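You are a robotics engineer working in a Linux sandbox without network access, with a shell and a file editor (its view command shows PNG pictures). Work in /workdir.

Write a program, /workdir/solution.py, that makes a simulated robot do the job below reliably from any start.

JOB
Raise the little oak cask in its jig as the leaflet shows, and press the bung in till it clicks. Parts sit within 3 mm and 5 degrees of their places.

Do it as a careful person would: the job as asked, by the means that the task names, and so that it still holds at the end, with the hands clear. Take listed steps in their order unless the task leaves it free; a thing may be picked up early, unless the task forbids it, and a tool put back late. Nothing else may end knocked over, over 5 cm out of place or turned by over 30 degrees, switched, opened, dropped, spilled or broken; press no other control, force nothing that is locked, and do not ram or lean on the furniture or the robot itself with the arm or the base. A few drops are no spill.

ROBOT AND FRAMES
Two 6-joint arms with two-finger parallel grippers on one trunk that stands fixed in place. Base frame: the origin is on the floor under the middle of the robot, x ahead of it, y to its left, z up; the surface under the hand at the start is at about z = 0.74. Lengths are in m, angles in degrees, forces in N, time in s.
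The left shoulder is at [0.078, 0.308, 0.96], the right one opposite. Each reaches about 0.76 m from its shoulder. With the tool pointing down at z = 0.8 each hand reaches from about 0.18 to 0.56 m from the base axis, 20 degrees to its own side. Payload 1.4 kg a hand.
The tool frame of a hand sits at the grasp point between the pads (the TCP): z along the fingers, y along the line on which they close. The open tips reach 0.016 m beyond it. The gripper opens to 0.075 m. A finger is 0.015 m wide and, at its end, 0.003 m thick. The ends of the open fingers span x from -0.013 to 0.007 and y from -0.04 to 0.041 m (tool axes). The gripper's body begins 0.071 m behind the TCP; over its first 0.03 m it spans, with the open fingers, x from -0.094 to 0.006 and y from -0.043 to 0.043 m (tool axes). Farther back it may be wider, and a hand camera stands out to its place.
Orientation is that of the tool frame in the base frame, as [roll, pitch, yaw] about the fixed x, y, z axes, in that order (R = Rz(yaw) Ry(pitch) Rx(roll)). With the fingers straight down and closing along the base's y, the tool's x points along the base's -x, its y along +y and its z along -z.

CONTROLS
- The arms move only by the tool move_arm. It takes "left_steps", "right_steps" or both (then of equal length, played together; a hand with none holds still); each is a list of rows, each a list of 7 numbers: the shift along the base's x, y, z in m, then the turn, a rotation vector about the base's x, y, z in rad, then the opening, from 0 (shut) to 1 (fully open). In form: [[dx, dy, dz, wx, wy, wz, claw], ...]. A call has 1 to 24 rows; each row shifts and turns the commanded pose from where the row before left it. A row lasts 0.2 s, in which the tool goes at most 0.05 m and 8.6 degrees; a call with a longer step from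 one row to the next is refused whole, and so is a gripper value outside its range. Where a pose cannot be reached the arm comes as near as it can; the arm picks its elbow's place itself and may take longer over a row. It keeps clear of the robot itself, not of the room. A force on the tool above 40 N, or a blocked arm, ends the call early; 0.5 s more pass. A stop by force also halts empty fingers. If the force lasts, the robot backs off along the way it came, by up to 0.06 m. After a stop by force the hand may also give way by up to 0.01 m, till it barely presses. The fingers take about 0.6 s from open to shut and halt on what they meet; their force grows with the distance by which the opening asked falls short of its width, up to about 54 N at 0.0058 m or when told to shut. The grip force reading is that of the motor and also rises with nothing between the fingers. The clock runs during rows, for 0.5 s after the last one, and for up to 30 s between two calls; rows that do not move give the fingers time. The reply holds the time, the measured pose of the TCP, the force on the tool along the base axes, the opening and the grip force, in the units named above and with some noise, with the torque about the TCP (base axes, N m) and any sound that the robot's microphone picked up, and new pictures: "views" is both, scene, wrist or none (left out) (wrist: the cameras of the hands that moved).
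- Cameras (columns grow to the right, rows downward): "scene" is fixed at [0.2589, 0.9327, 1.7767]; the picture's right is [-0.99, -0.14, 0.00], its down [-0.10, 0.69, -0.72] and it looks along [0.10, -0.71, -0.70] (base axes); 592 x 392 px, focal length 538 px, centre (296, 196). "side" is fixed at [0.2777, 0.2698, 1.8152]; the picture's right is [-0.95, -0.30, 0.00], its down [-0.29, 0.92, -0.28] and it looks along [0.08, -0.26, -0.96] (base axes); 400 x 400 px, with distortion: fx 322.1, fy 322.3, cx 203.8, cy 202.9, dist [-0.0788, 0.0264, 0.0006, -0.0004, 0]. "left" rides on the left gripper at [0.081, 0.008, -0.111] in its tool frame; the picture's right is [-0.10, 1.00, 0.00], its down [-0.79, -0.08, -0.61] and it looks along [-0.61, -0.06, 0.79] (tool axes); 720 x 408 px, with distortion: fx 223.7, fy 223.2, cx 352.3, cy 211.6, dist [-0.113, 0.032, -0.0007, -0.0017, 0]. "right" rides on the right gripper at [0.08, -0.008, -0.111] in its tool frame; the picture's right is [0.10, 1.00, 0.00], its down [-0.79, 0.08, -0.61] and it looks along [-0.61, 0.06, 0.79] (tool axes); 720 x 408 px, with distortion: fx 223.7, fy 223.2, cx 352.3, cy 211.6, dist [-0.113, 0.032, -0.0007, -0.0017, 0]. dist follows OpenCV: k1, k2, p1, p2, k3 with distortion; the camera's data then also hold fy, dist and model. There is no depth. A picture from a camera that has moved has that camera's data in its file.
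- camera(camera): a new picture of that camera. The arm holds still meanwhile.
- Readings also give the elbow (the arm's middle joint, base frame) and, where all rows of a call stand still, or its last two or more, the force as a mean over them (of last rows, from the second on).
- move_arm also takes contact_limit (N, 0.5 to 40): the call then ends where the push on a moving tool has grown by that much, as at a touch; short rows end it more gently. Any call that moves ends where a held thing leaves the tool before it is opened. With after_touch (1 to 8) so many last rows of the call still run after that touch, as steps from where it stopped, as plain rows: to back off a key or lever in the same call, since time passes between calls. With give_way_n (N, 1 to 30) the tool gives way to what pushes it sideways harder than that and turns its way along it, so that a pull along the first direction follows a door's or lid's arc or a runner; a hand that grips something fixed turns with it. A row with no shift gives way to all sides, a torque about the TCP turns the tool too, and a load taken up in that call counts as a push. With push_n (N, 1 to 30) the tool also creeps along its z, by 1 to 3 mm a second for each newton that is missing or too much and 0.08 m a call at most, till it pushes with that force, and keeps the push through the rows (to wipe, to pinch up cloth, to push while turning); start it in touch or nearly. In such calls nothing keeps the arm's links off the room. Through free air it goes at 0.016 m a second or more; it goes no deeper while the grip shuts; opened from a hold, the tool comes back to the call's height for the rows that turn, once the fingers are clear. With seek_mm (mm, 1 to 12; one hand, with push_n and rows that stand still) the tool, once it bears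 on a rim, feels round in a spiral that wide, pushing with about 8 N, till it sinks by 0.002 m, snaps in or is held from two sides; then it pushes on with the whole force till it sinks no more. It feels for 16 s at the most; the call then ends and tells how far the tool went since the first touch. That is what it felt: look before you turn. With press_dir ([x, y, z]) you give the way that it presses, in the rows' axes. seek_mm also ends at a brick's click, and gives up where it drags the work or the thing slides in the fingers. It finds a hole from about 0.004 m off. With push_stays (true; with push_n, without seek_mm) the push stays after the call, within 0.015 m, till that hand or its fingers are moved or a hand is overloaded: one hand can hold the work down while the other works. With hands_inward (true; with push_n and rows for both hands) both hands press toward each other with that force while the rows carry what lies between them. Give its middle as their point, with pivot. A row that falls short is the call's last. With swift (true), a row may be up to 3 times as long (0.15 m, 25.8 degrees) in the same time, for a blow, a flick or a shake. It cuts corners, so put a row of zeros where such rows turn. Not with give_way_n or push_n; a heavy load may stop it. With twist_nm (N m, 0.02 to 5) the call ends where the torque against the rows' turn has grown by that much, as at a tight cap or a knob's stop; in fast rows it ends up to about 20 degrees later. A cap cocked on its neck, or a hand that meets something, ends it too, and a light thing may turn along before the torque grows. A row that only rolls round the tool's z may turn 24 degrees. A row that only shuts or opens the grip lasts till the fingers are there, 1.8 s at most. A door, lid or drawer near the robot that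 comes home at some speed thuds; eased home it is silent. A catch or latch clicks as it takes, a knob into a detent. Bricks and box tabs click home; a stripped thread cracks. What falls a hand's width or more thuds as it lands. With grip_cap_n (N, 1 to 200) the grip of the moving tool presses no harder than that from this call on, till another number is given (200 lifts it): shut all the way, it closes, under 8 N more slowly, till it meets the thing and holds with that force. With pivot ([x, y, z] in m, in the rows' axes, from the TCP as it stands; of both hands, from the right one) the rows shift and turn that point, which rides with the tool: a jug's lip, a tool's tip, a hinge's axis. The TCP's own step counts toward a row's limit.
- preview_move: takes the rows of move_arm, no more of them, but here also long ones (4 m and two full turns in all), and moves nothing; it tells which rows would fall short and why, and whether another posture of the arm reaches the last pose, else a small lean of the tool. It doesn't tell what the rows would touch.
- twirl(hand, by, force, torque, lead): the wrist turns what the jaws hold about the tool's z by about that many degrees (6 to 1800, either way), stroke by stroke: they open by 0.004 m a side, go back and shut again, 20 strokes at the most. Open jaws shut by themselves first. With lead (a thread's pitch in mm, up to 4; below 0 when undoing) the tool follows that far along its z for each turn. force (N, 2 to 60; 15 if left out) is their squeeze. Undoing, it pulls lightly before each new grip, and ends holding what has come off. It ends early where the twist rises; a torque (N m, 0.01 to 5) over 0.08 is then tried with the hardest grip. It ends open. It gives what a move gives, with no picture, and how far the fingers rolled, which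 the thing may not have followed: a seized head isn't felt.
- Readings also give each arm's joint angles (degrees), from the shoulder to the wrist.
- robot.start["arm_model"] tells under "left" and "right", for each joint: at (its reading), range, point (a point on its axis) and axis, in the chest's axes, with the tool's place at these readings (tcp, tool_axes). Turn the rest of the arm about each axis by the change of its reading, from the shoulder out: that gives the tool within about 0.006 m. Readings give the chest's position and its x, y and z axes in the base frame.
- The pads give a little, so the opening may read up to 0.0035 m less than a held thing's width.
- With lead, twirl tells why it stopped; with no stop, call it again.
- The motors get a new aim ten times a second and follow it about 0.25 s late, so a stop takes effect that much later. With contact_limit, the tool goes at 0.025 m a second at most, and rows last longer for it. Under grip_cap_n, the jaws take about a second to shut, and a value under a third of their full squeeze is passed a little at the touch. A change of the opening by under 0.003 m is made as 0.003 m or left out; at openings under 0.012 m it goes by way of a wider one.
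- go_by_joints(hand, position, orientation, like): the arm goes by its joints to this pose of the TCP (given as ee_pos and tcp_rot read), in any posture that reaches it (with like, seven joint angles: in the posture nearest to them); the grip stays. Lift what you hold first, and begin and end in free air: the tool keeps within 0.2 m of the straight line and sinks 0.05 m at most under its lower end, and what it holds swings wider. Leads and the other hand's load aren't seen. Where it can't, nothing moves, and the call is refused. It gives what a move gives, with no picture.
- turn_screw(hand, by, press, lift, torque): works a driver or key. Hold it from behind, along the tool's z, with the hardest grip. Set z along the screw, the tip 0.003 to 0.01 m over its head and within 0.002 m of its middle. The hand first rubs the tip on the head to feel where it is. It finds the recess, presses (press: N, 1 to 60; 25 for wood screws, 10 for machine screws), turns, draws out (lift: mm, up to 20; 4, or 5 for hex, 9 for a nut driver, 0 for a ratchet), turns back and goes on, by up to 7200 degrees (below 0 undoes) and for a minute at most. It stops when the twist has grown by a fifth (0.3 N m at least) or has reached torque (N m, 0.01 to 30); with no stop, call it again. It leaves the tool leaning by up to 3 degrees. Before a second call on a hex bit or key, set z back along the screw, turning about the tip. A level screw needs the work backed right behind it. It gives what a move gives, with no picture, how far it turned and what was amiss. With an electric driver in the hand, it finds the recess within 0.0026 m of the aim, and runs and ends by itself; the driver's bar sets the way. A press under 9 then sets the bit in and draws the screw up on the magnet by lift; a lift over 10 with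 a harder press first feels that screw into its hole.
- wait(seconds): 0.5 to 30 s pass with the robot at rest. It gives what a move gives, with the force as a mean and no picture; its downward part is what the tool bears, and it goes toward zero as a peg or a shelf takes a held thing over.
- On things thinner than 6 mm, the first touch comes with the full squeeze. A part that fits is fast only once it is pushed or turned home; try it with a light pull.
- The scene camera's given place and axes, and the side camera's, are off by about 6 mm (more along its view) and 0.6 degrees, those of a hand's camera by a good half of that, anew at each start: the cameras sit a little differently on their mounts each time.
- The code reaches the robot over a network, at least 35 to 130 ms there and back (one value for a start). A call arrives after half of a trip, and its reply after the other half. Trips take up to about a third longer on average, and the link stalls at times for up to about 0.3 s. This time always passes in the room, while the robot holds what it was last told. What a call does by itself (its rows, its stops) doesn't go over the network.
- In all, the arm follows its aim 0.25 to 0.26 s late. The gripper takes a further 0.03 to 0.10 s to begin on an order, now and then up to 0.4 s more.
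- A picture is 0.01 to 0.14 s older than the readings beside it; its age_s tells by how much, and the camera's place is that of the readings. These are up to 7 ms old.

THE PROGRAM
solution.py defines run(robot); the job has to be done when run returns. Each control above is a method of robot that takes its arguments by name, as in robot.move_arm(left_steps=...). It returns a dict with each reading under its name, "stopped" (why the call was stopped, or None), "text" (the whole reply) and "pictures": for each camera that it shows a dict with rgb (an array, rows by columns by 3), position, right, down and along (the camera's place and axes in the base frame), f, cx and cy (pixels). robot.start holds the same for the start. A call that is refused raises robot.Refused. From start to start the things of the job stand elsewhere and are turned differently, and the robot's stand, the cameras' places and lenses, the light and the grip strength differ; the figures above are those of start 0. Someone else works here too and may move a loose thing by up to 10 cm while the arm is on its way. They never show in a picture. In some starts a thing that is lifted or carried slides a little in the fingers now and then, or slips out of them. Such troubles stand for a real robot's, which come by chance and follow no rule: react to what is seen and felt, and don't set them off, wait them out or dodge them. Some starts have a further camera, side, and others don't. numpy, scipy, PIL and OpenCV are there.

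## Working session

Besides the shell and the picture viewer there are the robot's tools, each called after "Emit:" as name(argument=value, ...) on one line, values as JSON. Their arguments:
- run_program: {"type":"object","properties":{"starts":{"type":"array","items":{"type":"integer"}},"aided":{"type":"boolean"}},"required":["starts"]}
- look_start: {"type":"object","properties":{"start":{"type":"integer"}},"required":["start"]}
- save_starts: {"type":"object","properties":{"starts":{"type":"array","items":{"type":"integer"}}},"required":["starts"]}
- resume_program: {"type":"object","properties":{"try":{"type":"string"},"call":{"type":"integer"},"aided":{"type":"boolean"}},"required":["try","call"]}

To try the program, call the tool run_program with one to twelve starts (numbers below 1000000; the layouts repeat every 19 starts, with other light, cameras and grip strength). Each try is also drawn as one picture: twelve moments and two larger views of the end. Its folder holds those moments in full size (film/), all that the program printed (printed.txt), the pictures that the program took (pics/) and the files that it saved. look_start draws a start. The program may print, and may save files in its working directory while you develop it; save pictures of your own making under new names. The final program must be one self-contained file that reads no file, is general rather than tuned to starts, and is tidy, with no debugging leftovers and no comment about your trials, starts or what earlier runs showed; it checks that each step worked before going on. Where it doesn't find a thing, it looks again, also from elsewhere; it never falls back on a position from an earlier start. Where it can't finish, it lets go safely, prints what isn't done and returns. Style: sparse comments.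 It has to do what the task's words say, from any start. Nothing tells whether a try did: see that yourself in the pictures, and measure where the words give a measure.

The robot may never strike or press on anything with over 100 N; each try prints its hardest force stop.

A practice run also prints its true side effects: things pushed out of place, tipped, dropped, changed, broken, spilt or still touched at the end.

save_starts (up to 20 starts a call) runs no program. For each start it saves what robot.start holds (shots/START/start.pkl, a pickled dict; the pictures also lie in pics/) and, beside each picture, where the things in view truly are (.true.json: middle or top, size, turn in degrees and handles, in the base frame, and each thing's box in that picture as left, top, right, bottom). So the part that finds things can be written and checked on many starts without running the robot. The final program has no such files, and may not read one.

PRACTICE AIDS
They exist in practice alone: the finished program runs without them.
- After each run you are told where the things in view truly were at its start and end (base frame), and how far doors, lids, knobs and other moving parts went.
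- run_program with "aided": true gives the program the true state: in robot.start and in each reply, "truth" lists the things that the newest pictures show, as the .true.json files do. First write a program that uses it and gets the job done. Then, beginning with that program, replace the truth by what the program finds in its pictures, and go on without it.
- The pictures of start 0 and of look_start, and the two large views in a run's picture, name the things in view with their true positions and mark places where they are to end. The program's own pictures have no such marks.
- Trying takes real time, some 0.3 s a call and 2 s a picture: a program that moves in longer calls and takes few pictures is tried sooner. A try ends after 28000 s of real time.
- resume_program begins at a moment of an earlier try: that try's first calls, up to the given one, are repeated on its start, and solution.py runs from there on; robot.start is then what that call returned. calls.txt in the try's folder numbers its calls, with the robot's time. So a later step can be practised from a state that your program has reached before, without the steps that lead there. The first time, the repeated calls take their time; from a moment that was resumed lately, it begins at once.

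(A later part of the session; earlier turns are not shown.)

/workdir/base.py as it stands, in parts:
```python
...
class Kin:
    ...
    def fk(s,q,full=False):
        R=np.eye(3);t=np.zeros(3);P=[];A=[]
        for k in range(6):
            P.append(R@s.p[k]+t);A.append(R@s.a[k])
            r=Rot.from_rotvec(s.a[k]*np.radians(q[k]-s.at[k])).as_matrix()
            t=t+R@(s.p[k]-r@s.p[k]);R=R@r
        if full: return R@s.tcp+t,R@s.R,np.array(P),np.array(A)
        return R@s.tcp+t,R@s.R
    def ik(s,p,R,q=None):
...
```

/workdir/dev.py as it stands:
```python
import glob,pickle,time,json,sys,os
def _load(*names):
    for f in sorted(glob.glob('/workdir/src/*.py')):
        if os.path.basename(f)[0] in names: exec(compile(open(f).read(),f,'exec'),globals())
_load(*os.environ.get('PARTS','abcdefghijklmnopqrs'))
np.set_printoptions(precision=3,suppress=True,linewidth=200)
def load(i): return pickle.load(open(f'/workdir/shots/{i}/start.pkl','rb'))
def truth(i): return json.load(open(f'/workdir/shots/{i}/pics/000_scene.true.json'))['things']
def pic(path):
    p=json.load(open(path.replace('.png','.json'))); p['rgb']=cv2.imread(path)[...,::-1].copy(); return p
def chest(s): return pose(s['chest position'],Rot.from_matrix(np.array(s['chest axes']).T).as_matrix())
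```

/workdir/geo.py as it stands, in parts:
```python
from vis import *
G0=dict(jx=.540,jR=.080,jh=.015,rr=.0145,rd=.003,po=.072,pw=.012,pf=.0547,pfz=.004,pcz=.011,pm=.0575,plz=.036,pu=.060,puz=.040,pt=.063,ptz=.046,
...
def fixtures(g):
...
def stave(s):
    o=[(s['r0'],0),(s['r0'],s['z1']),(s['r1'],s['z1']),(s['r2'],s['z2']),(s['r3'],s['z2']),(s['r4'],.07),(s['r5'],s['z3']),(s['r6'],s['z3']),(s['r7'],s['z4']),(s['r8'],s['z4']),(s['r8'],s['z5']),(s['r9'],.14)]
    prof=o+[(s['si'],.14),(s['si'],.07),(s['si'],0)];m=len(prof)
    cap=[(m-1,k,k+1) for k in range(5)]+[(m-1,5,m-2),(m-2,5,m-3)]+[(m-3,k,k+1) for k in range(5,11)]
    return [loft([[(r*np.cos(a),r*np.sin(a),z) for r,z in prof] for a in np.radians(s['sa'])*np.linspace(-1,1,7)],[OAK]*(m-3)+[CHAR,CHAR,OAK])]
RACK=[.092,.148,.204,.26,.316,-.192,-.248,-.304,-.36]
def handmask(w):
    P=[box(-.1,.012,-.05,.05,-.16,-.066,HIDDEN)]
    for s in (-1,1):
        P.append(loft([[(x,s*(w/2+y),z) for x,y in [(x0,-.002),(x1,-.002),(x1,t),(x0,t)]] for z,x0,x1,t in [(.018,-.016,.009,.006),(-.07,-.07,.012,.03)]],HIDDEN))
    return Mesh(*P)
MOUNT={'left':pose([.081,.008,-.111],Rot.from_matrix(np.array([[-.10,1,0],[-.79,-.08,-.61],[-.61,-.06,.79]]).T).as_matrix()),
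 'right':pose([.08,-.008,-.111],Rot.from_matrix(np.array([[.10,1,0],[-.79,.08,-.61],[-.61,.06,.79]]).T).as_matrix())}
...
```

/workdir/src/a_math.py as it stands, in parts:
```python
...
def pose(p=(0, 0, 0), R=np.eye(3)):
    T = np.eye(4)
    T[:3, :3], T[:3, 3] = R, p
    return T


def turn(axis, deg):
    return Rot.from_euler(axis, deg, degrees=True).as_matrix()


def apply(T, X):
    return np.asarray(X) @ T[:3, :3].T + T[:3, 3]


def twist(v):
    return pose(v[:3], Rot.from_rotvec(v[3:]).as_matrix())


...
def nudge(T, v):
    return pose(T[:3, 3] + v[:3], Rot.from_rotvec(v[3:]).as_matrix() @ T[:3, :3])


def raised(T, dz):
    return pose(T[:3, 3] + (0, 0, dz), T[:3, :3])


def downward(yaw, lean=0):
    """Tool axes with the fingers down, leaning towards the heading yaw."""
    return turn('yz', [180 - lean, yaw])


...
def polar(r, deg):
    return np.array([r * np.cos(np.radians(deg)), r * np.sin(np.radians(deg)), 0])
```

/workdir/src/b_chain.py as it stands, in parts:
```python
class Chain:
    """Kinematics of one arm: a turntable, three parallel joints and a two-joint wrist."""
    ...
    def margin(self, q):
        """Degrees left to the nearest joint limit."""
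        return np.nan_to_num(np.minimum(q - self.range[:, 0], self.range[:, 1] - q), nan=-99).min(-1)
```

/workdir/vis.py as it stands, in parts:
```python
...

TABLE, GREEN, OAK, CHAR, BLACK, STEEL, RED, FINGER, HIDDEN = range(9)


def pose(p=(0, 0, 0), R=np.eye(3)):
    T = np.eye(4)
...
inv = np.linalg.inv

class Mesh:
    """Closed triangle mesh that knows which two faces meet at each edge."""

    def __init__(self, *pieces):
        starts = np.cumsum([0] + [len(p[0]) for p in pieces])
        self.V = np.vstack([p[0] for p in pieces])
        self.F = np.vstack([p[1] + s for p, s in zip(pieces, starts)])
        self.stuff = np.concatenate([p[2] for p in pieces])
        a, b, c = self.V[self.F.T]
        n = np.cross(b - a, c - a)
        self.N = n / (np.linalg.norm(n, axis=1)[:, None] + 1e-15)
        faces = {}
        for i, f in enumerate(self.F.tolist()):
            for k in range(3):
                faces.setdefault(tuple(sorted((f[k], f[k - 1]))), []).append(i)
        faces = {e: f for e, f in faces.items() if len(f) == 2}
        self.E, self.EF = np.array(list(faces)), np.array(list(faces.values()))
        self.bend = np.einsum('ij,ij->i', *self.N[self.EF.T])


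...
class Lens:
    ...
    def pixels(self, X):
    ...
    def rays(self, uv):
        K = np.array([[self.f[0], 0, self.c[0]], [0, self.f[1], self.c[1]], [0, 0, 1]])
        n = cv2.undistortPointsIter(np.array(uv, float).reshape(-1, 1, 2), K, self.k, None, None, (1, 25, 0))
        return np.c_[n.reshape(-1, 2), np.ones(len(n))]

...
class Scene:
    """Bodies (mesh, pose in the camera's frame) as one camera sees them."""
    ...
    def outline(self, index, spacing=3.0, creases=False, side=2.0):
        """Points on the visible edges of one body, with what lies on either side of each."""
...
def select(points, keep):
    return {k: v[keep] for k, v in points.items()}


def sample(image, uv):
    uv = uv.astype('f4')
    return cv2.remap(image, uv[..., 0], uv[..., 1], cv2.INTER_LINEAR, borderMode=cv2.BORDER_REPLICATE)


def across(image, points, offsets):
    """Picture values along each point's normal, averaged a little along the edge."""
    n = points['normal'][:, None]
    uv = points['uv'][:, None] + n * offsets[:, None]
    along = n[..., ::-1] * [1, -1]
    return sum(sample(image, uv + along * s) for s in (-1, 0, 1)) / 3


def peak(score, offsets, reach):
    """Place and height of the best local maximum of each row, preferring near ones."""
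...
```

```bash
cd /workdir && cat > src/c_arm.py <<'E'
FRICTION = np.array([0.35, 1.5, 1.1, 1.0, 0.7, 0.6])


class Arm:
    """One arm, driven in joint space so that the joints' friction can be made up for."""

    def __init__(self, robot, name):
        self.robot, self.name = robot, name
        self.chain = Chain(robot.start['arm_model'][name], pose(robot.start['chest position']))
        self.read(robot.start)
        self.aim, self.grip = self.chain.fk(self.q), 1.0
        self.lag, self.way = np.array([-FRICTION, FRICTION]), np.zeros(6)

    def read(self, reply):
        self.reply, self.width = reply, reply[self.name + '_width']
        self.q = self.chain.ik(pose(reply[self.name + '_ee_pos'], turn('xyz', reply[self.name + '_tcp_rot'])))

    def send(self, aims, **options):
        rows = []
        for q in aims:
            T = self.chain.fk(q)
            v = gap(self.aim, T)
            n = int(max(norm(v[:3]) / 0.048, norm(v[3:]) / 0.145)) + 1
            rows += [[*(v / n).tolist(), float(self.grip)]] * n
            self.aim = T
        views = options.pop('views', 'none')
        while rows:
            now, rows = rows[:24], rows[24:]
            self.read(self.robot.move_arm(**{self.name + '_steps': now}, views='none' if rows else views, **options))
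            if self.reply['stopped']:
                return False
        return True

    def follow(self, path, rest=3, learn=True, **options):
        """Go along joint angles, one for each row, leading every joint by its friction."""
        aims, last = [], self.q
        for q in path:
            self.way = np.where(np.abs(q - last) > 0.02, np.sign(q - last), self.way)
            lead = np.where(self.way == 0, 0, np.where(self.way > 0, self.lag[1], self.lag[0]))
            if not aims:
                aims.append(last + lead)
            aims.append(q + lead)
            last = q
        begun = self.q if len(path) < 4 else path[-4]
        done = self.send(aims + aims[-1:] * rest, **options)
        if done and learn and rest > 2:
            for j in np.flatnonzero((self.q - begun) * self.way > 0.3):
                self.lag[int(self.way[j] > 0), j] += 0.5 * (last[j] - self.q[j])
        return done
E
cat > exp/head.py 2>/dev/null || mkdir -p exp; cat > exp/log.py <<'E'
import pickle,time
np.set_printoptions(precision=3,suppress=True,linewidth=200)
LOG=[];NOTE=[]
def logged(robot):
    for name in ['move_arm','wait','camera','go_by_joints']:
        def wrap_(f,name=name):
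            def g(**k):
                r=f(**k);LOG.append((name,k,r));return r
            return g
        setattr(robot,name,wrap_(getattr(robot,name)))
def dump(robot):
    pickle.dump((robot.start,LOG,NOTE),open('log.pkl','wb'))
E
cat > exp/e1.py <<'E'
fx=Mesh(*fixtures({**G,'jx':.5405,'rx':.5094}));st=Mesh(*stave(S));hm=handmask(.075)
staves=[pose((.508+.0503,y,.748),turn('z',180)) for y in RACK]
def green(rgb):
    c=np.log(cv2.GaussianBlur(rgb.astype('f4'),(0,0),.7)+8);return c[...,1]-c[...,0]
def locate(p,h,T):
    L=Lens(p);g=green(p['rgb']);gm=np.clip((g-.0)/.3,0,1)
    for it,reach in enumerate([None,20,12,8,5,3]):
        sc=Scene(L,[(fx,inv(T)),(hm,inv(MOUNT[h]))]+[(st,inv(T)@s) for s in staves])
        o=sc.outline(0);o=select(o,(o['stuff']==GREEN).sum(1)==1);sg=np.where(o['stuff'][:,1]==GREEN,1,-1)
        if reach is None:
            n=o['normal']*sg[:,None]*4;best=-1e9
            for dx in range(-40,41,3):
                for dy in range(-40,41,3):
                    v=(sample(gm,(o['uv']+n+[dx,dy])[None])-sample(gm,(o['uv']-n+[dx,dy])[None])).sum()
                    if v>best: best,d=v,np.array([dx,dy])
            tgt=o['uv']+d;w=np.ones(len(tgt));reach=10
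        else:
            off=np.arange(-reach-2,reach+2.1,.5);v=across(gm,o,off);s=(v[:,4:]-v[:,:-4])*sg[:,None]
            d,hh=peak(s,off[2:-2],reach);tgt=o['uv']+o['normal']*d[:,None];w=(hh>.15)*1.
        f=lambda x:np.r_[w*((L.pixels(apply(inv(T@twist(x)),o['X']))-tgt)*o['normal']).sum(1),x[:3]/.002]
        r=least_squares(f,np.zeros(6),loss='cauchy',f_scale=reach/4);T=T@twist(r.x)
    return T,np.median(np.abs(r.fun)),w.mean()
from scipy.optimize import least_squares
class A(Arm):
    def __init__(s,robot,name):
        super().__init__(robot,name);s.d=np.zeros(6);s.mount=MOUNT[name].copy();s.obs=[]
    def now(s): return s.chain.fk(s.q+s.d)
    def go(s,T,step=.03,joint=False,**k):
        T0=s.now();v=gap(T0,T);q1=s.chain.ik(T)-s.d
        assert s.chain.margin(q1)>1,('unreachable',T,q1)
        n=int(max(3,norm(v[:3])/step,norm(v[3:])/.11))+1
        path=[s.chain.ik(nudge(T0,v*a))-s.d for a in np.arange(1,n+1)/n]
        if joint or min(s.chain.margin(q) for q in path)<1:
            n=max(n,int(np.abs(q1-s.q).max()/6));path=[s.q+(q1-s.q)*a for a in np.arange(1,n+1)/n]
        if not s.follow(path,**k): print('STOP',s.reply['stopped']);s.aim=s.chain.fk(s.q)
        NOTE.append(('go',s.name,len(LOG)-1,T,s.now()))
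    def fingers(s,w,**k):
        s.grip=w/.075;s.send([s.chain.ik(s.aim)]*5,**k);print(s.name,'w',s.width)
    def shot(s,tag=''):
        r=s.robot.camera(camera=s.name);s.read(r);NOTE.append(('shot',s.name,len(LOG)-1,tag));return r['pictures'][s.name]
    def calib(s):
        p=s.shot('calib');T,m,w=locate(p,s.name,s.now()@s.mount)
        if w>.7 and m<.8: s.obs.append((s.q,T))
        def f(x):
            M=MOUNT[s.name]@twist(x[6:]);return np.concatenate([gap(s.chain.fk(q+x[:6])@M,T)/[.001,.001,.001,.004,.004,.004] for q,T in s.obs]+[x/([3]*6+[.003]*3+[.006]*3)])
        r=least_squares(f,np.zeros(12),loss='soft_l1',x_scale=[1]*6+[.001]*6);s.d=r.x[:6];s.mount=MOUNT[s.name]@twist(r.x[6:])
        print(s.name,'cal',round(m,2),round(w,2),s.d,r.x[6:9]*1000,r.fun[-18:-12].round(1))
def lookat(h,P,v,d,alpha,roll):
    v=np.array(v,float);v/=norm(v);down=np.array([0,0,-1.]);down=down-v*(down@v);down/=norm(down)
    R=np.c_[down,np.cross(v,down),v]@turn('z',roll)@turn('y',alpha)
    return pose(np.array(P)-v*d-R@MOUNT[h][:3,3],R)
def run(robot):
    logged(robot)
    try: job(robot)
    finally: dump(robot)
def job(robot):
    r,l=A(robot,'right'),A(robot,'left');th={}
    for t in truth0: th.setdefault(t['name'],[]).append(t)
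    for p,y,le in [((.50,-.08,1.0),25,25),((.47,-.06,.96),70,10),((.47,-.12,.96),-20,15),((.44,-.03,.93),20,15)]:
        r.go(pose(p,downward(y,le)));r.calib()
    P=np.array([.37,-.06,1.0])
    r.go(pose(P,downward(0)))
    def views(tag,at,d=.14,dirs=((0,-1,0),)):
        for v in dirs:
            l.go(lookat('left',at,v,d,12,ROLL),joint=True);l.shot(tag)
    views('hand',P+[0,0,.07],.25);views('hand',P+[0,0,.02],.16)
    r.fingers(.0);l.shot('shut');r.shot('shut')
    r.go(pose(P,downward(90)));views('hand90',P+[0,0,.02],.2);r.fingers(.03);l.shot('30');r.shot('30');r.fingers(.075);l.shot('75');r.shot('75')
    views('hand90',P+[0,0,.09],.28)
    r.go(pose(P,downward(-75)));l.shot('hand-75');views('hand-75',P+[0,0,.02],.18)
    def away(): l.go(lookat('left',P+[-.03,.12,.05],(0,-1,0),.2,12,ROLL),joint=True,rest=0)
    for name,yaw,z,w in [('cask head',0,.772,.07),('cask bottom',None,.776,.05),('bung',0,.772,.06),('oak stave',90,.888,.04)]:
        away();t=th[name][0] if name!='oak stave' else [t for t in th[name] if abs(t['centre'][1]+.304)<.01][0]
        c=np.array(t['centre']);c[2]=z
        G_=pose(c,downward(t['yaw']+180 if yaw is None else yaw))
        if name=='oak stave': G_=pose(c+[-.003,0,-.003],downward(-90))
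        if name=='bung': G_=pose(c,downward(-60))
        if name=='cask bottom': G_=pose(c,downward(t['yaw']+180,0))
        up=.065 if name=='oak stave' else .15
        r.go(raised(G_,up),joint=True);r.fingers(w);r.go(raised(G_,.04));r.shot('pre '+name)
        r.go(G_,step=.01);r.shot('at '+name);r.fingers(0);r.shot('held '+name)
        r.go(raised(G_,up if name!='oak stave' else .055),step=.015);r.shot('lifted '+name)
        if name=='oak stave': r.go(pose((.43,-.3,.96),G_[:3,:3]))
        dz={'oak stave':.12}.get(name,.02)
        for y,le in [(0,0),(90,0),(90,40)]:
            T=pose(P,downward(y,le));r.go(T,joint=True);at=apply(T,[0,0,dz])
            views(name,at,.13 if name=='bung' else .15)
            if name=='oak stave': views(name,apply(T,[0,0,.06]),.17)
        r.shot('air '+name);away()
        if name=='oak stave': break
        r.go(raised(G_,up),joint=True);r.go(raised(G_,.001),step=.012);r.fingers(w);r.go(raised(G_,up))
ROLL=-90
E
cat > t1.py <<'E'
from dev import *
from geo import MOUNT
exec(open('exp/e1.py').read().split('def lookat')[1].split('def run')[0].join(['def lookat','']))
s=load(7);c={h:Chain(s['arm_model'][h],pose(s['chest position'])) for h in('left','right')}
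for t in truth(7): 
    if 'stave' not in t['name']: print(t['name'],t['centre'],t['yaw'])
P=np.array([.37,-.06,1.0])
for roll in (-90,-60,60,90):
  print(roll)
  for at,d in [(P+[0,0,.07],.25),(P,.13),(P+[0,0,.09],.28),(P+[0,0,-.12],.15),(P+[-.03,.12,.05],.2)]:
    T=lookat('left',at,(0,-1,0),d,12,roll);print(T[:3,3],c['left'].ik(T))
for T in [pose(P,downward(y,l)) for y,l in [(0,0),(90,0),(90,40),(-75,0)]]+[pose((.505,-.304,z),downward(-90)) for z in (.885,.95)]: print(c['right'].ik(T))
E
python3 t1.py
```

```text
small hoop [0.416, 0.178, 0.748] -89.0
large hoop [0.373, -0.261, 0.747] -90.0
large hoop [0.395, 0.323, 0.747] -90.0
small hoop [0.385, -0.417, 0.748] -70.0
cask bottom [0.437, 0.06, 0.757] -94.0
cask head [0.424, -0.12, 0.754] -90.0
bung [0.523, -0.454, 0.754] -72.0
-90
[0.426 0.065 1.078] [ 10.462     nan     nan     nan   1.538 -90.   ]
[ 0.426 -0.055  1.008] [ 24.469  44.294  93.472 -47.79   12.469  90.   ]
[0.426 0.095 1.098] [  6.676     nan     nan     nan   5.324 -90.   ]
[ 0.426 -0.035  0.888] [ 22.294  61.14   94.905 -66.069  10.294  90.   ]
[0.396 0.135 1.058] [  1.652  56.564  58.064 155.348  10.348 -90.   ]
-60
[0.415 0.065 1.105] [ 10.993  35.772  58.112  80.728   5.993 -24.062]
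[ 0.415 -0.055  1.035] [ 25.582  32.149  90.663 -11.04   16.259  39.543]
[0.415 0.095 1.125] [  7.019     nan     nan     nan   6.87  -59.284]
[ 0.415 -0.035  0.915] [ 23.331  43.666 101.217 -29.821  14.193  36.134]
[0.385 0.135 1.085] [  1.745  43.308  57.325 134.654  10.525 -85.22 ]
60
[0.317 0.065 1.091] [ 23.307 -30.528 144.323 -13.161  34.2   -69.392]
[ 0.317 -0.055  1.021] [ 46.717  -3.351 144.922 -44.502  57.347 -64.386]
[0.317 0.095 1.111] [ 15.274 -33.784 140.341  -3.032  26.342 -72.732]
[ 0.317 -0.035  0.901] [ 43.73   26.545 155.396 -84.618  54.385 -64.839]
[0.287 0.135 1.071] [  4.261 -42.873 150.158   5.09   15.832 -82.174]
90
[0.314 0.065 1.062] [ 24.93  -24.881 161.725 -46.868  36.93  -90.   ]
[ 0.314 -0.055  0.992] [ 48.882  13.192 153.787 -77.003  60.882 -90.   ]
[0.314 0.095 1.082] [ 16.417 -32.39  159.785 -37.419  28.417 -90.   ]
[ 0.314 -0.035  0.872] [  45.906   53.027  152.57  -115.621   57.906  -90.   ]
[0.284 0.135 1.042] [  4.664 -39.626 172.194 -42.593  16.664 -90.   ]
[34.143 39.299 46.948 93.77  90.    34.143]
[ 42.499  36.661  51.36   91.996  90.    -47.501]
[ 28.289  11.467  91.021  55.842  55.527 -54.91 ]
[ 31.569  24.187  70.594  85.236  90.    106.569]
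[-6.155 42.185 68.504 69.328 90.    83.845]
[-6.155 42.366 53.385 84.265 90.    83.845]bash: exp/head.py: No such file or directory
```

```bash
cd /workdir && python3 - <<'E'
s=open('exp/e1.py').read()
a=s.index("    P=np.array([.37");s=s[:a]+'''    P=np.array([.35,-.11,.96]);V=polar(1,-63)
    r.go(pose(P,downward(27)),joint=True)
    def views(tag,at,d=.14):
        Ts=[lookat('left',at,V,d,12,roll) for roll in (90,80,70,60,50)]
        T=[T for T in Ts if l.chain.margin(l.chain.ik(T)-l.d)>3][0]
        l.go(T,joint=True);l.shot(tag)
    def away(): l.go(lookat('left',P+[0,0,.06],V,.33,12,70),joint=True,rest=0)
    away()
    views('hand',P+[0,0,.07],.27);views('hand',P+[0,0,.02],.18)
    r.fingers(.0);l.shot('shut');r.shot('shut');views('shut',P+[0,0,-.02],.13);away()
    r.go(pose(P,downward(117)));views('hand90',P+[0,0,.02],.22);r.fingers(.03);l.shot('30');r.shot('30');r.fingers(.075);l.shot('75');r.shot('75')
    views('hand90',P+[0,0,.09],.3);away()
    r.go(pose(P,downward(-63)),joint=True);l.shot('hand-75');views('hand-75',P+[0,0,.0],.23)
    for name,yaw,z,w in [('cask head',0,.772,.07),('cask bottom',None,.776,.05),('bung',0,.772,.06),('oak stave',90,.888,.04)]:
        away();t=th[name][0] if name!='oak stave' else [t for t in th[name] if abs(t['centre'][1]+.304)<.01][0]
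        c=np.array(t['centre']);c[2]=z
        G_=pose(c,downward(25))
        if name=='oak stave': G_=pose(c+[-.003,0,-.003],downward(-90))
        if name=='bung': G_=pose(c,downward(-70,10))
        if name=='cask bottom': G_=pose(c,downward(t['yaw']+180,20))
        up=.06 if name=='oak stave' else .14
        if name=='bung': r.go(pose((.42,-.4,.98),downward(-40,10)),joint=True)
        if name=='oak stave': r.go(pose((.42,-.3,.96),G_[:3,:3]),joint=True)
        r.go(raised(G_,up),joint=True);r.fingers(w);r.go(raised(G_,.04));r.shot('pre '+name)
        r.go(G_,step=.01);r.shot('at '+name);r.fingers(0);r.shot('held '+name)
        r.go(raised(G_,up),step=.015);r.shot('lifted '+name)
        if name=='bung': r.go(pose((.42,-.4,.98),downward(-40,10)),joint=True)
        if name=='oak stave': r.go(pose((.42,-.3,.96),G_[:3,:3]))
        dz={'oak stave':.12}.get(name,.02)
        for y,le in [(27,0),(117,0),(117,40)]:
            T=pose(P+[0,0,.06*(name=='oak stave')],downward(y,le+(name=='oak stave')*8))
            if name=='oak stave' and le: continue
            r.go(T,joint=True);at=apply(T,[0,0,dz])
            views(name,at,.15 if y==27 else .19)
            if name=='oak stave': views(name,apply(T,[0,0,.05]),.2)
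            away()
        r.shot('air '+name)
        if name=='oak stave': break
        if name=='bung': r.go(pose((.42,-.4,.98),downward(-40,10)),joint=True)
        r.go(raised(G_,up),joint=True);r.go(raised(G_,.001),step=.012);r.fingers(w);r.go(raised(G_,up))
'''
s=s.replace("    for t in truth0:","    for t in TRUTH:")
open('exp/e1.py','w').write(s)
E
cat > mk.py <<'E'
import sys,glob
# mk.py letters extra files...
fs=[f for f in sorted(glob.glob('src/*.py')) if f[4] in sys.argv[1]]+sys.argv[2:]
open('solution.py','w').write('\n\n'.join(open(f).read() for f in fs))
E
python3 - <<'E'
import re,json
v=open('/workdir/vis.py').read();v='TABLE, GREEN, OAK, CHAR, BLACK, STEEL, RED, FINGER, HIDDEN = range(9)\n\n\n'+v[v.index('class Mesh'):]
open('/workdir/src/d_mesh.py','w').write(v)
g=open('/workdir/geo.py').read().replace('from vis import *','')
t=json.load(open('/workdir/shots/7/pics/000_scene.true.json'))['things']
open('/workdir/exp/geo.py','w').write(g+'\nTRUTH='+repr(t)+'\n')
E
cat > fake.py <<'E'
# kinematics-only stand-in for the robot, to catch mistakes before a real try
from dev import *
class Fake:
    class Refused(Exception): pass
    def __init__(s,i):
        s.start=load(i);s.last=dict(s.start);s.T={h:pose(s.start[h+'_ee_pos'],turn('xyz',s.start[h+'_tcp_rot'])) for h in('left','right')};s.n=0
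    def move_arm(s,**k):
        s.n+=1;s.last=dict(s.last)
        for h in s.T:
            for r in k.get(h+'_steps',[]): s.T[h]=nudge(s.T[h],np.array(r[:6]));s.last[h+'_width']=r[6]*.075
            s.last[h+'_ee_pos']=s.T[h][:3,3].copy();s.last[h+'_tcp_rot']=Rot.from_matrix(s.T[h][:3,:3]).as_euler('xyz',degrees=True)
        return s.last
    def camera(s,camera): return s.last
    def wait(s,**k): return s.last
    go_by_joints=wait
E
python3 mk.py abcd exp/log.py exp/geo.py exp/e1.py && cat > t1.py <<'E'
import fake,solution
solution.A.calib=lambda s:0
solution.FRICTION*=0
solution.job(fake.Fake(7))
E
python3 t1.py 2>&1 | tail -8
```

```text
    ~~~~^^^^^^^^^^^^^^^^^^^^^^^^
  File "/workdir/solution.py", line 460, in go
    assert s.chain.margin(q1)>1,('unreachable',T,q1)
           ^^^^^^^^^^^^^^^^^^^^
AssertionError: ('unreachable', array([[-0.337, -0.94 ,  0.059,  0.47 ],
       [-0.925,  0.342,  0.163, -0.06 ],
       [-0.174,  0.   , -0.985,  0.96 ],
       [ 0.   ,  0.   ,  0.   ,  1.   ]]), array([ 31.436,     nan,     nan,     nan,  83.786, -38.137]))
```

```bash
cd /workdir && python3 - <<'E'
s=open('exp/e1.py').read()
s=s.replace("""        T0=s.now();v=gap(T0,T);q1=s.chain.ik(T)-s.d
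""","""        for k_ in range(30):
            if s.chain.margin(s.chain.ik(T)-s.d)>2.5: break
            u=T[:3,3]-s.chain.point[0];u[2]=0;T=nudge(T,np.r_[0,0,0,np.cross(u/norm(u),[0,0,1])*.02])
        if k_: print('leaned',k_,T[:3,3])
        T0=s.now();v=gap(T0,T);q1=s.chain.ik(T)-s.d
""").replace("((.47,-.06,.96),70,10),((.47,-.12,.96),-20,15),((.44,-.03,.93),20,15)","((.45,-.08,.95),70,20),((.45,-.12,.95),-20,20),((.43,-.03,.92),20,20)")
open('exp/e1.py','w').write(s)
E
python3 mk.py abcd exp/log.py exp/geo.py exp/e1.py && python3 t1.py 2>&1 | tail -38
```

```text
right w 0.0
right w 0.03
right w 0.075
right w 0.07
right w 0.0
right w 0.07
right w 0.05
right w 0.0
right w 0.05
right w 0.06
right w 0.0
right w 0.06
right w 0.04
right w 0.0
leaned 2 [ 0.35 -0.11  1.02]
```

Emit:
run_program(starts=[7], aided=true)

```text
start 7: the program crashed; ended at 3 s after 2 calls; force stops 0; side effects: none; picture: runs/007_start7/film.png
truly, at the start (base frame, m): small hoop middle [0.416, 0.178, 0.748], turned -89.0 degrees; large hoop middle [0.373, -0.261, 0.747], turned -90.0 degrees; large hoop middle [0.395, 0.323, 0.747], turned -90.0 degrees; small hoop middle [0.385, -0.417, 0.748], turned -70.0 degrees; cask bottom middle [0.437, 0.06, 0.757], turned -94.0 degrees; oak stave middle [0.508, 0.092, 0.818], turned -90.0 degrees; oak stave middle [0.508, 0.148, 0.818], turned -90.0 degrees; oak stave middle [0.508, 0.204, 0.818], turned -90.0 degrees; oak stave middle [0.508, 0.26, 0.818], turned -90.0 degrees; oak stave middle [0.508, 0.316, 0.818], turned -90.0 degrees; oak stave middle [0.508, -0.192, 0.818], turned -90.0 degrees; oak stave middle [0.508, -0.248, 0.818], turned -90.0 degrees; oak stave middle [0.508, -0.304, 0.818], turned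 -90.0 degrees; oak stave middle [0.508, -0.36, 0.818], turned -90.0 degrees; cask head middle [0.424, -0.12, 0.754], turned -90.0 degrees; bung middle [0.523, -0.454, 0.754], turned -72.0 degrees
truly, at the end (base frame, m): small hoop middle [0.416, 0.178, 0.748], turned -89.0 degrees; large hoop middle [0.373, -0.261, 0.747], turned -90.0 degrees; large hoop middle [0.395, 0.323, 0.747], turned -90.0 degrees; small hoop middle [0.385, -0.417, 0.748], turned -70.0 degrees; cask bottom middle [0.437, 0.06, 0.757], turned -94.0 degrees; oak stave middle [0.508, 0.092, 0.818], turned -90.0 degrees; oak stave middle [0.508, 0.148, 0.818], turned -90.0 degrees; oak stave middle [0.508, 0.204, 0.818], turned -90.0 degrees; oak stave middle [0.508, 0.26, 0.818], turned -90.0 degrees; oak stave middle [0.508, 0.316, 0.818], turned -90.0 degrees; oak stave middle [0.508, -0.192, 0.818], turned -90.0 degrees; oak stave middle [0.508, -0.248, 0.818], turned -90.0 degrees; oak stave middle [0.508, -0.304, 0.818], turned -90.0 degrees; oak stave middle [0.508, -0.36, 0.818], turned -90.0 degrees; cask head middle [0.424, -0.12, 0.754], turned -90.0 degrees; bung middle [0.523, -0.454, 0.754], turned -72.0 degrees
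Traceback (most recent call last):
  File "solution.py", line 488, in run
    try: job(robot)
         ~~~^^^^^^^
  File "solution.py", line 494, in job
    r.go(pose(p,downward(y,le)));r.calib()
                                 ~~~~~~~^^
  File "solution.py", line 476, in calib
    p=s.shot('calib');T,m,w=locate(p,s.name,s.now()@s.mount)
  File "solution.py", line 474, in shot
    r=s.robot.camera(camera=s.name);s.read(r);NOTE.append(('shot',s.name,len(LOG)-1,tag));return r['pictures'][s.name]
                                    ~~~~~~^^^
  File "solution.py", line 135, in read
    self.reply, self.width = reply, reply[self.name + '_width']
                                    ~~~~~^^^^^^^^^^^^^^^^^^^^^^
KeyError: 'right_width'
```

```bash
cd /workdir && python3 - <<'E'
s=open('exp/e1.py').read()
s=s.replace("r=s.robot.camera(camera=s.name);s.read(r);","r=s.robot.move_arm(**{s.name+'_steps':[[0]*6+[s.grip]]},views='wrist');s.read(r);")
open('exp/e1.py','w').write(s)
E
python3 mk.py abcd exp/log.py exp/geo.py exp/e1.py
```

```text
(no output)
```

Emit:
run_program(starts=[7], aided=true)

```text
start 7: the program ran to its end; ended at 349 s after 152 calls; force stops 0; side effects: cask bung on the floor; stave is still touched; picture: runs/008_start7/film.png
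truly, at the start (base frame, m): small hoop middle [0.416, 0.178, 0.748], turned -89.0 degrees; large hoop middle [0.373, -0.261, 0.747], turned -90.0 degrees; large hoop middle [0.395, 0.323, 0.747], turned -90.0 degrees; small hoop middle [0.385, -0.417, 0.748], turned -70.0 degrees; cask bottom middle [0.437, 0.06, 0.757], turned -94.0 degrees; oak stave middle [0.508, 0.092, 0.818], turned -90.0 degrees; oak stave middle [0.508, 0.148, 0.818], turned -90.0 degrees; oak stave middle [0.508, 0.204, 0.818], turned -90.0 degrees; oak stave middle [0.508, 0.26, 0.818], turned -90.0 degrees; oak stave middle [0.508, 0.316, 0.818], turned -90.0 degrees; oak stave middle [0.508, -0.192, 0.818], turned -90.0 degrees; oak stave middle [0.508, -0.248, 0.818], turned -90.0 degrees; oak stave middle [0.508, -0.304, 0.818], turned -90.0 degrees; oak stave middle [0.508, -0.36, 0.818], turned -90.0 degrees; cask head middle [0.424, -0.12, 0.754], turned -90.0 degrees; bung middle [0.523, -0.454, 0.754], turned -72.0 degrees
truly, at the end (base frame, m): small hoop middle [0.416, 0.178, 0.748], turned -89.0 degrees; large hoop middle [0.373, -0.261, 0.747], turned -90.0 degrees; large hoop middle [0.395, 0.323, 0.747], turned -90.0 degrees; small hoop middle [0.385, -0.417, 0.748], turned -70.0 degrees; cask bottom middle [0.446, 0.055, 0.757], turned -93.0 degrees; oak stave middle [0.508, 0.092, 0.818], turned -90.0 degrees; oak stave middle [0.508, 0.148, 0.818], turned -90.0 degrees; oak stave middle [0.508, 0.204, 0.818], turned -90.0 degrees; oak stave middle [0.508, 0.26, 0.818], turned -90.0 degrees; oak stave middle [0.508, 0.316, 0.818], turned -90.0 degrees; oak stave middle [0.508, -0.192, 0.818], turned -90.0 degrees; oak stave middle [0.508, -0.248, 0.818], turned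 -90.0 degrees; oak stave middle [0.354, -0.1, 0.945], turned 114.0 degrees; oak stave middle [0.508, -0.36, 0.818], turned -90.0 degrees; cask head middle [0.42, -0.126, 0.754], turned -90.0 degrees; bung middle [-1.92, -0.995, 0.014], turned 54.0 degrees
right cal 0.44 0.97 [-1.301  1.286 -2.837  4.102 -1.653 -4.878] [-1.059 11.485  1.332] [ 0.3  0.1  0.2 -0.   0.2  0. ]
right cal 0.5 0.97 [-1.819  1.469 -2.54   3.41  -1.722 -5.314] [ 1.115 10.197 -1.12 ] [ 0.3 -1.7 -0.7 -0.4 -0.1  0.1]
right cal 0.44 0.96 [-0.188  0.432 -0.855  1.911 -0.707 -3.92 ] [-7.7    5.877 -4.994] [-0.7  0.2 -1.1  0.9 -0.7  3.3]
right cal 0.47 0.94 [ 0.083  0.627 -1.233  2.45  -0.474 -3.721] [-8.077  5.506 -4.175] [-3.1  3.8  0.  -1.5 -1.1 -1.3]
right w 0.0
right w 0.03
right w 0.0745
right w 0.0697
right w 0.0384
right w 0.0703
right w 0.0504
right w 0.0151
right w 0.0501
right w 0.0602
right w 0.0252
STOP stopped in row 15 (right hand): the held thing left the tool; the commanded pose is now the measured one
right w 0.0599
right w 0.0398
right w 0.0087
```

```bash
cd /workdir && cat > shots.py <<'E'
# shots.py run hand cols scale tag-substring|index-range [crop] : montage of logged pictures
from dev import *
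run,hand,cols,sc,sel=sys.argv[1],sys.argv[2],int(sys.argv[3]),float(sys.argv[4]),sys.argv[5]
st,LOG,NOTE=pickle.load(open(f'runs/{run}/log.pkl','rb'));ims=[]
for n in NOTE:
    if n[0]=='shot' and hand in (n[1],'any') and any(s in n[3] or s==str(n[2]) for s in sel.split(',')):
        im=LOG[n[2]][2]['pictures'][n[1]]['rgb'][::-1,::-1,::-1].astype('f4')
        if len(sys.argv)>6: c=list(map(int,sys.argv[6].split(',')));im=im[c[1]:c[3],c[0]:c[2]]
        im=(255*(im/np.percentile(im,99.5)).clip(0,1)**.65).astype('u1')
        im=cv2.resize(im,None,fx=sc,fy=sc,interpolation=cv2.INTER_CUBIC if sc>1 else cv2.INTER_AREA);cv2.putText(im,f'{n[2]} {n[3]}',(3,14),0,.5,(0,255,255));ims.append(im)
while len(ims)%cols: ims.append(ims[0]*0)
cv2.imwrite('v/a.png',np.vstack([np.hstack(ims[k:k+cols]) for k in range(0,len(ims),cols)]))
E
python3 shots.py 008_start7 left 3 0.88 hand,shut,30,75
```

```text
(no output)
```

View /workdir/v/a.png

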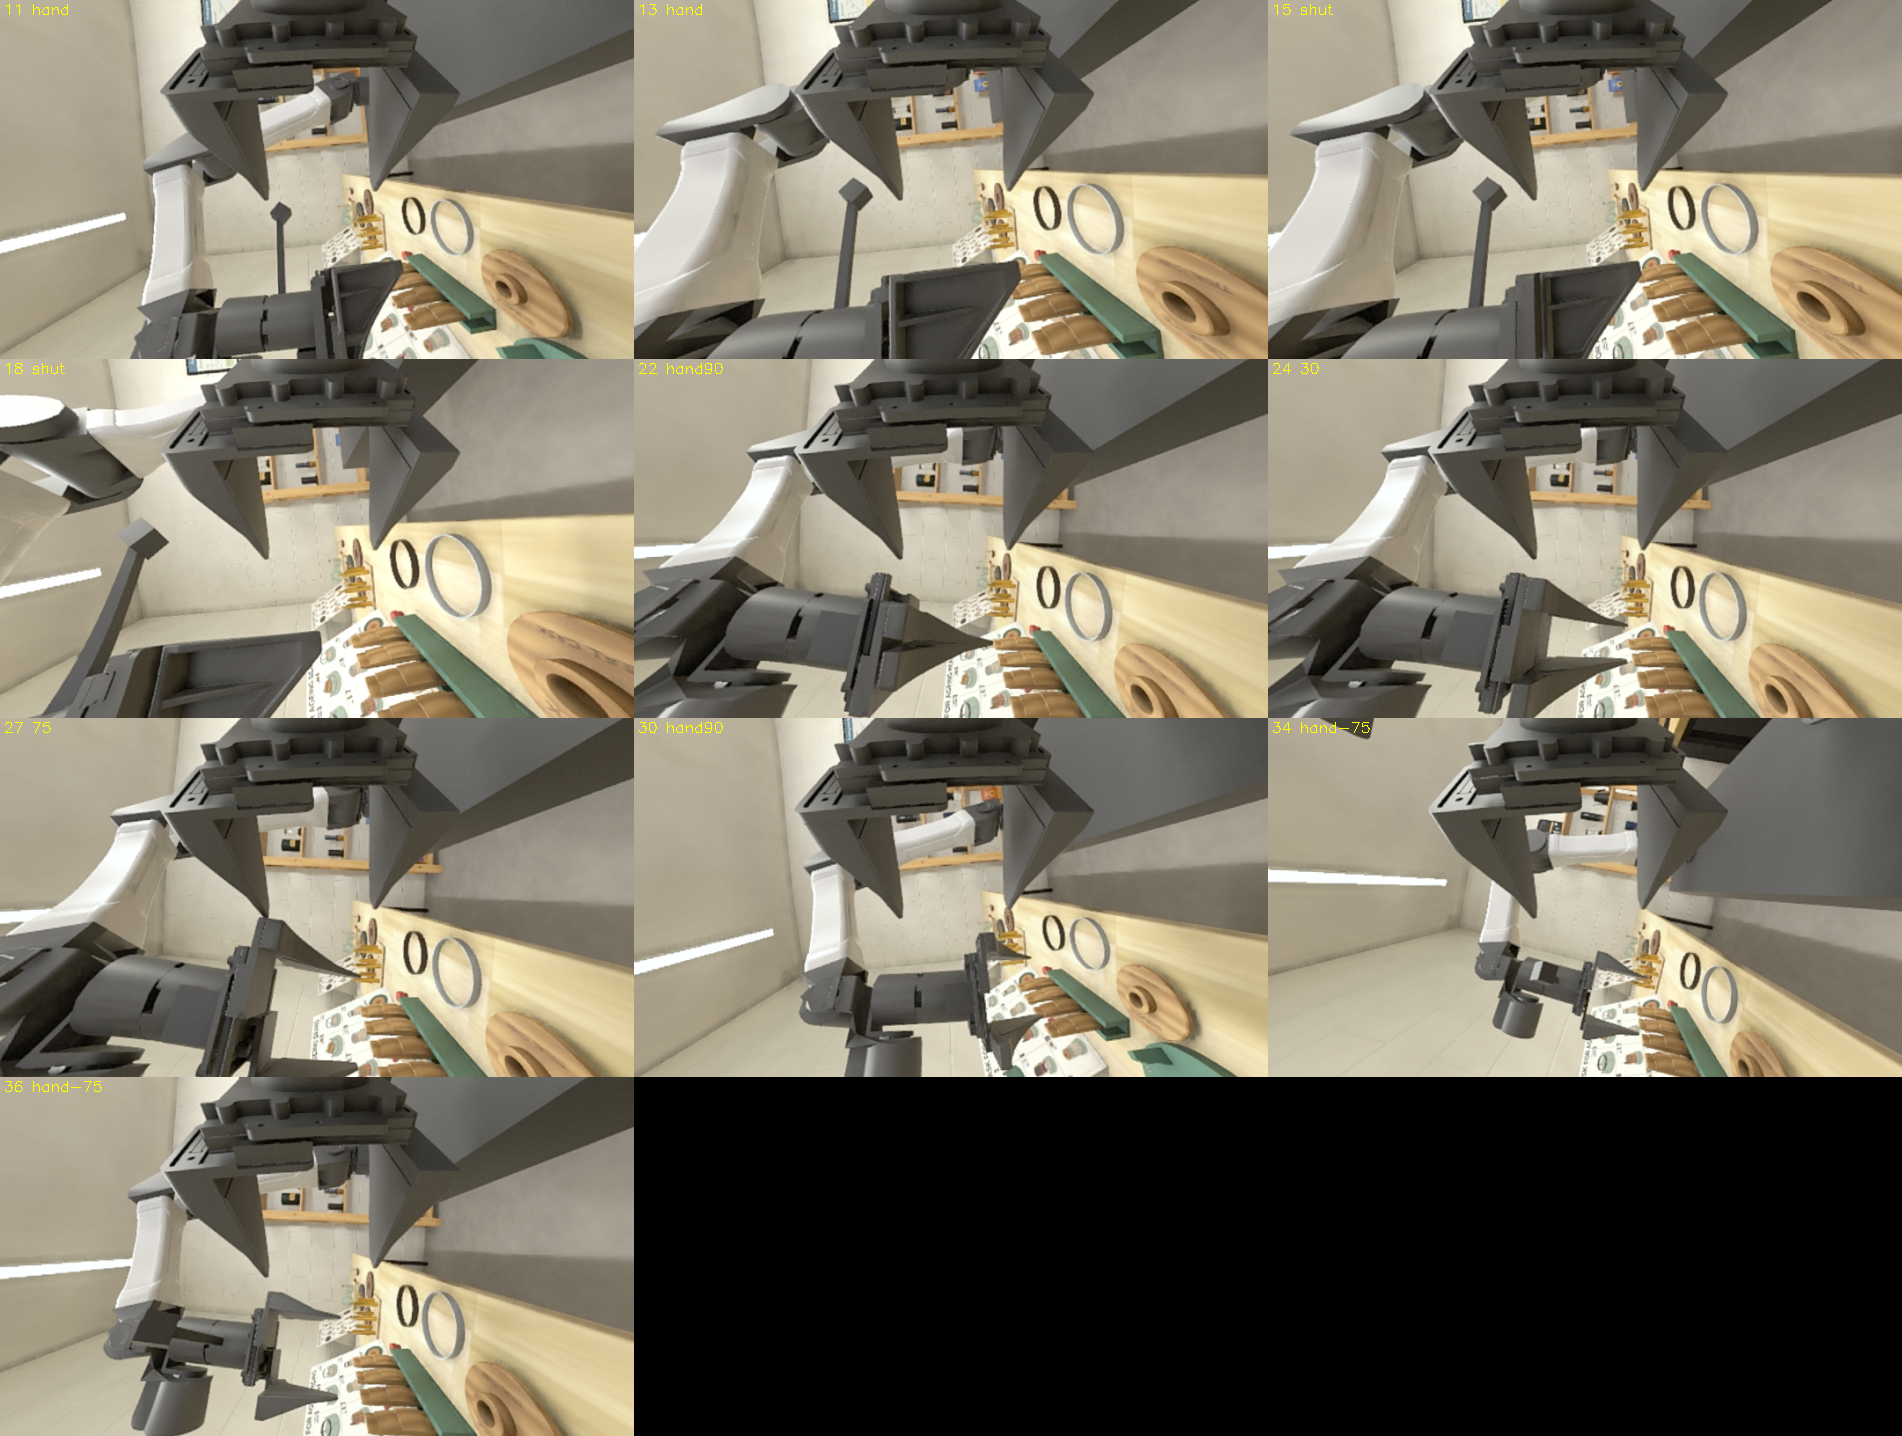

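```bash
cd /workdir && python3 shots.py 008_start7 left 4 1.4 cask,bung,stave 220,170,560,408
```

```text
(no output)
```

View /workdir/v/a.png

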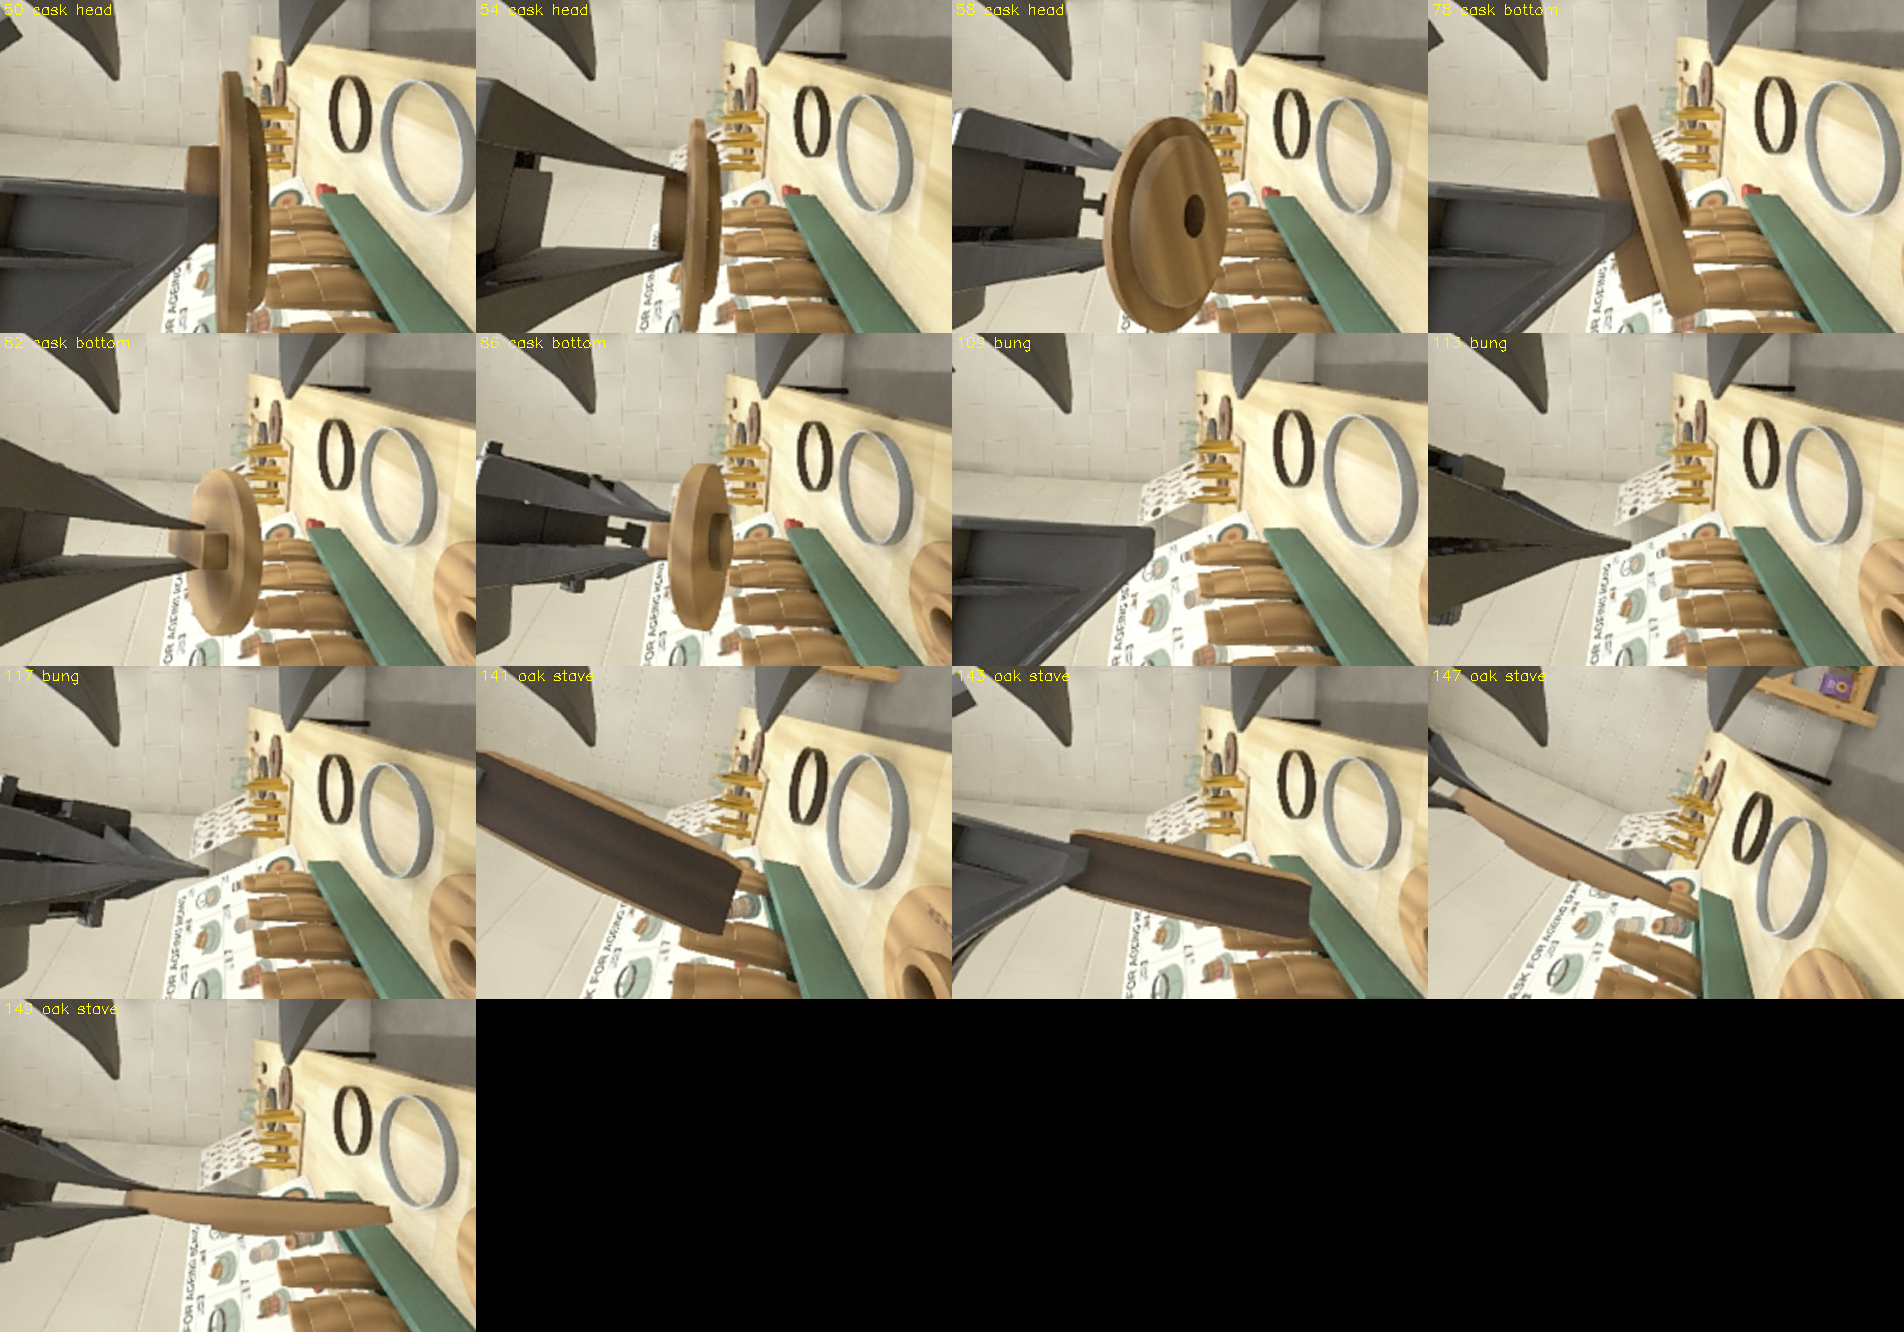

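```bash
cd /workdir && cat > aim.py <<'E'
from dev import *
def view(p,uv,f=1500,size=(600,600),roll=0,gamma=.65):
    "perspective view centred on pixel uv (coords in the upright-turned picture)"
    L=Lens(p);z=L.rays([(719-uv[0],407-uv[1])])[0];z/=norm(z);x=np.array([-1.,0,0]);x-=z*(x@z);x/=norm(x);R=np.c_[x,np.cross(z,x),z]@turn('z',roll)
    g=np.mgrid[:size[1],:size[0]];X=np.stack([(g[1]-size[0]/2)/f,(g[0]-size[1]/2)/f,g[0]*0+1],-1)@R.T
    m=L.pixels(X).astype('f4');im=cv2.remap(p['rgb'],m[...,0],m[...,1],cv2.INTER_LANCZOS4)[...,::-1].astype('f4')
    im=(255*(im/np.percentile(im,99.5)).clip(0,1)**gamma).astype('u1')
    for x in range(0,size[0],50): cv2.putText(im,str(x),(x,10),0,.35,(255,0,0));cv2.line(im,(x,0),(x,15),(255,0,0))
    for y in range(0,size[1],50): cv2.putText(im,str(y),(0,y),0,.35,(255,0,0));cv2.line(im,(0,y),(25,y),(255,0,0))
    return im
def grid(ims,cols):
    while len(ims)%cols: ims.append(ims[0]*0)
    cv2.imwrite('v/a.png',np.vstack([np.hstack(ims[k:k+cols]) for k in range(0,len(ims),cols)]))
def logs(run): return pickle.load(open(f'runs/{run}/log.pkl','rb'))
E
cat > t1.py <<'E'
from aim import *
st,LOG,NOTE=logs('008_start7');P=lambda i,h='left':LOG[i][2]['pictures'][h]
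grid([view(P(50),(385,315),750,roll=-90),view(P(78),(378,320),850,roll=-110),view(P(54),(378,330),900,roll=-90),view(P(141),(385,335),1800,roll=-65),view(P(149),(475,322),2200,roll=-90),view(P(147),(400,335),2200,roll=-60)],3)
E
python3 t1.py
```

```text
(no output)
```

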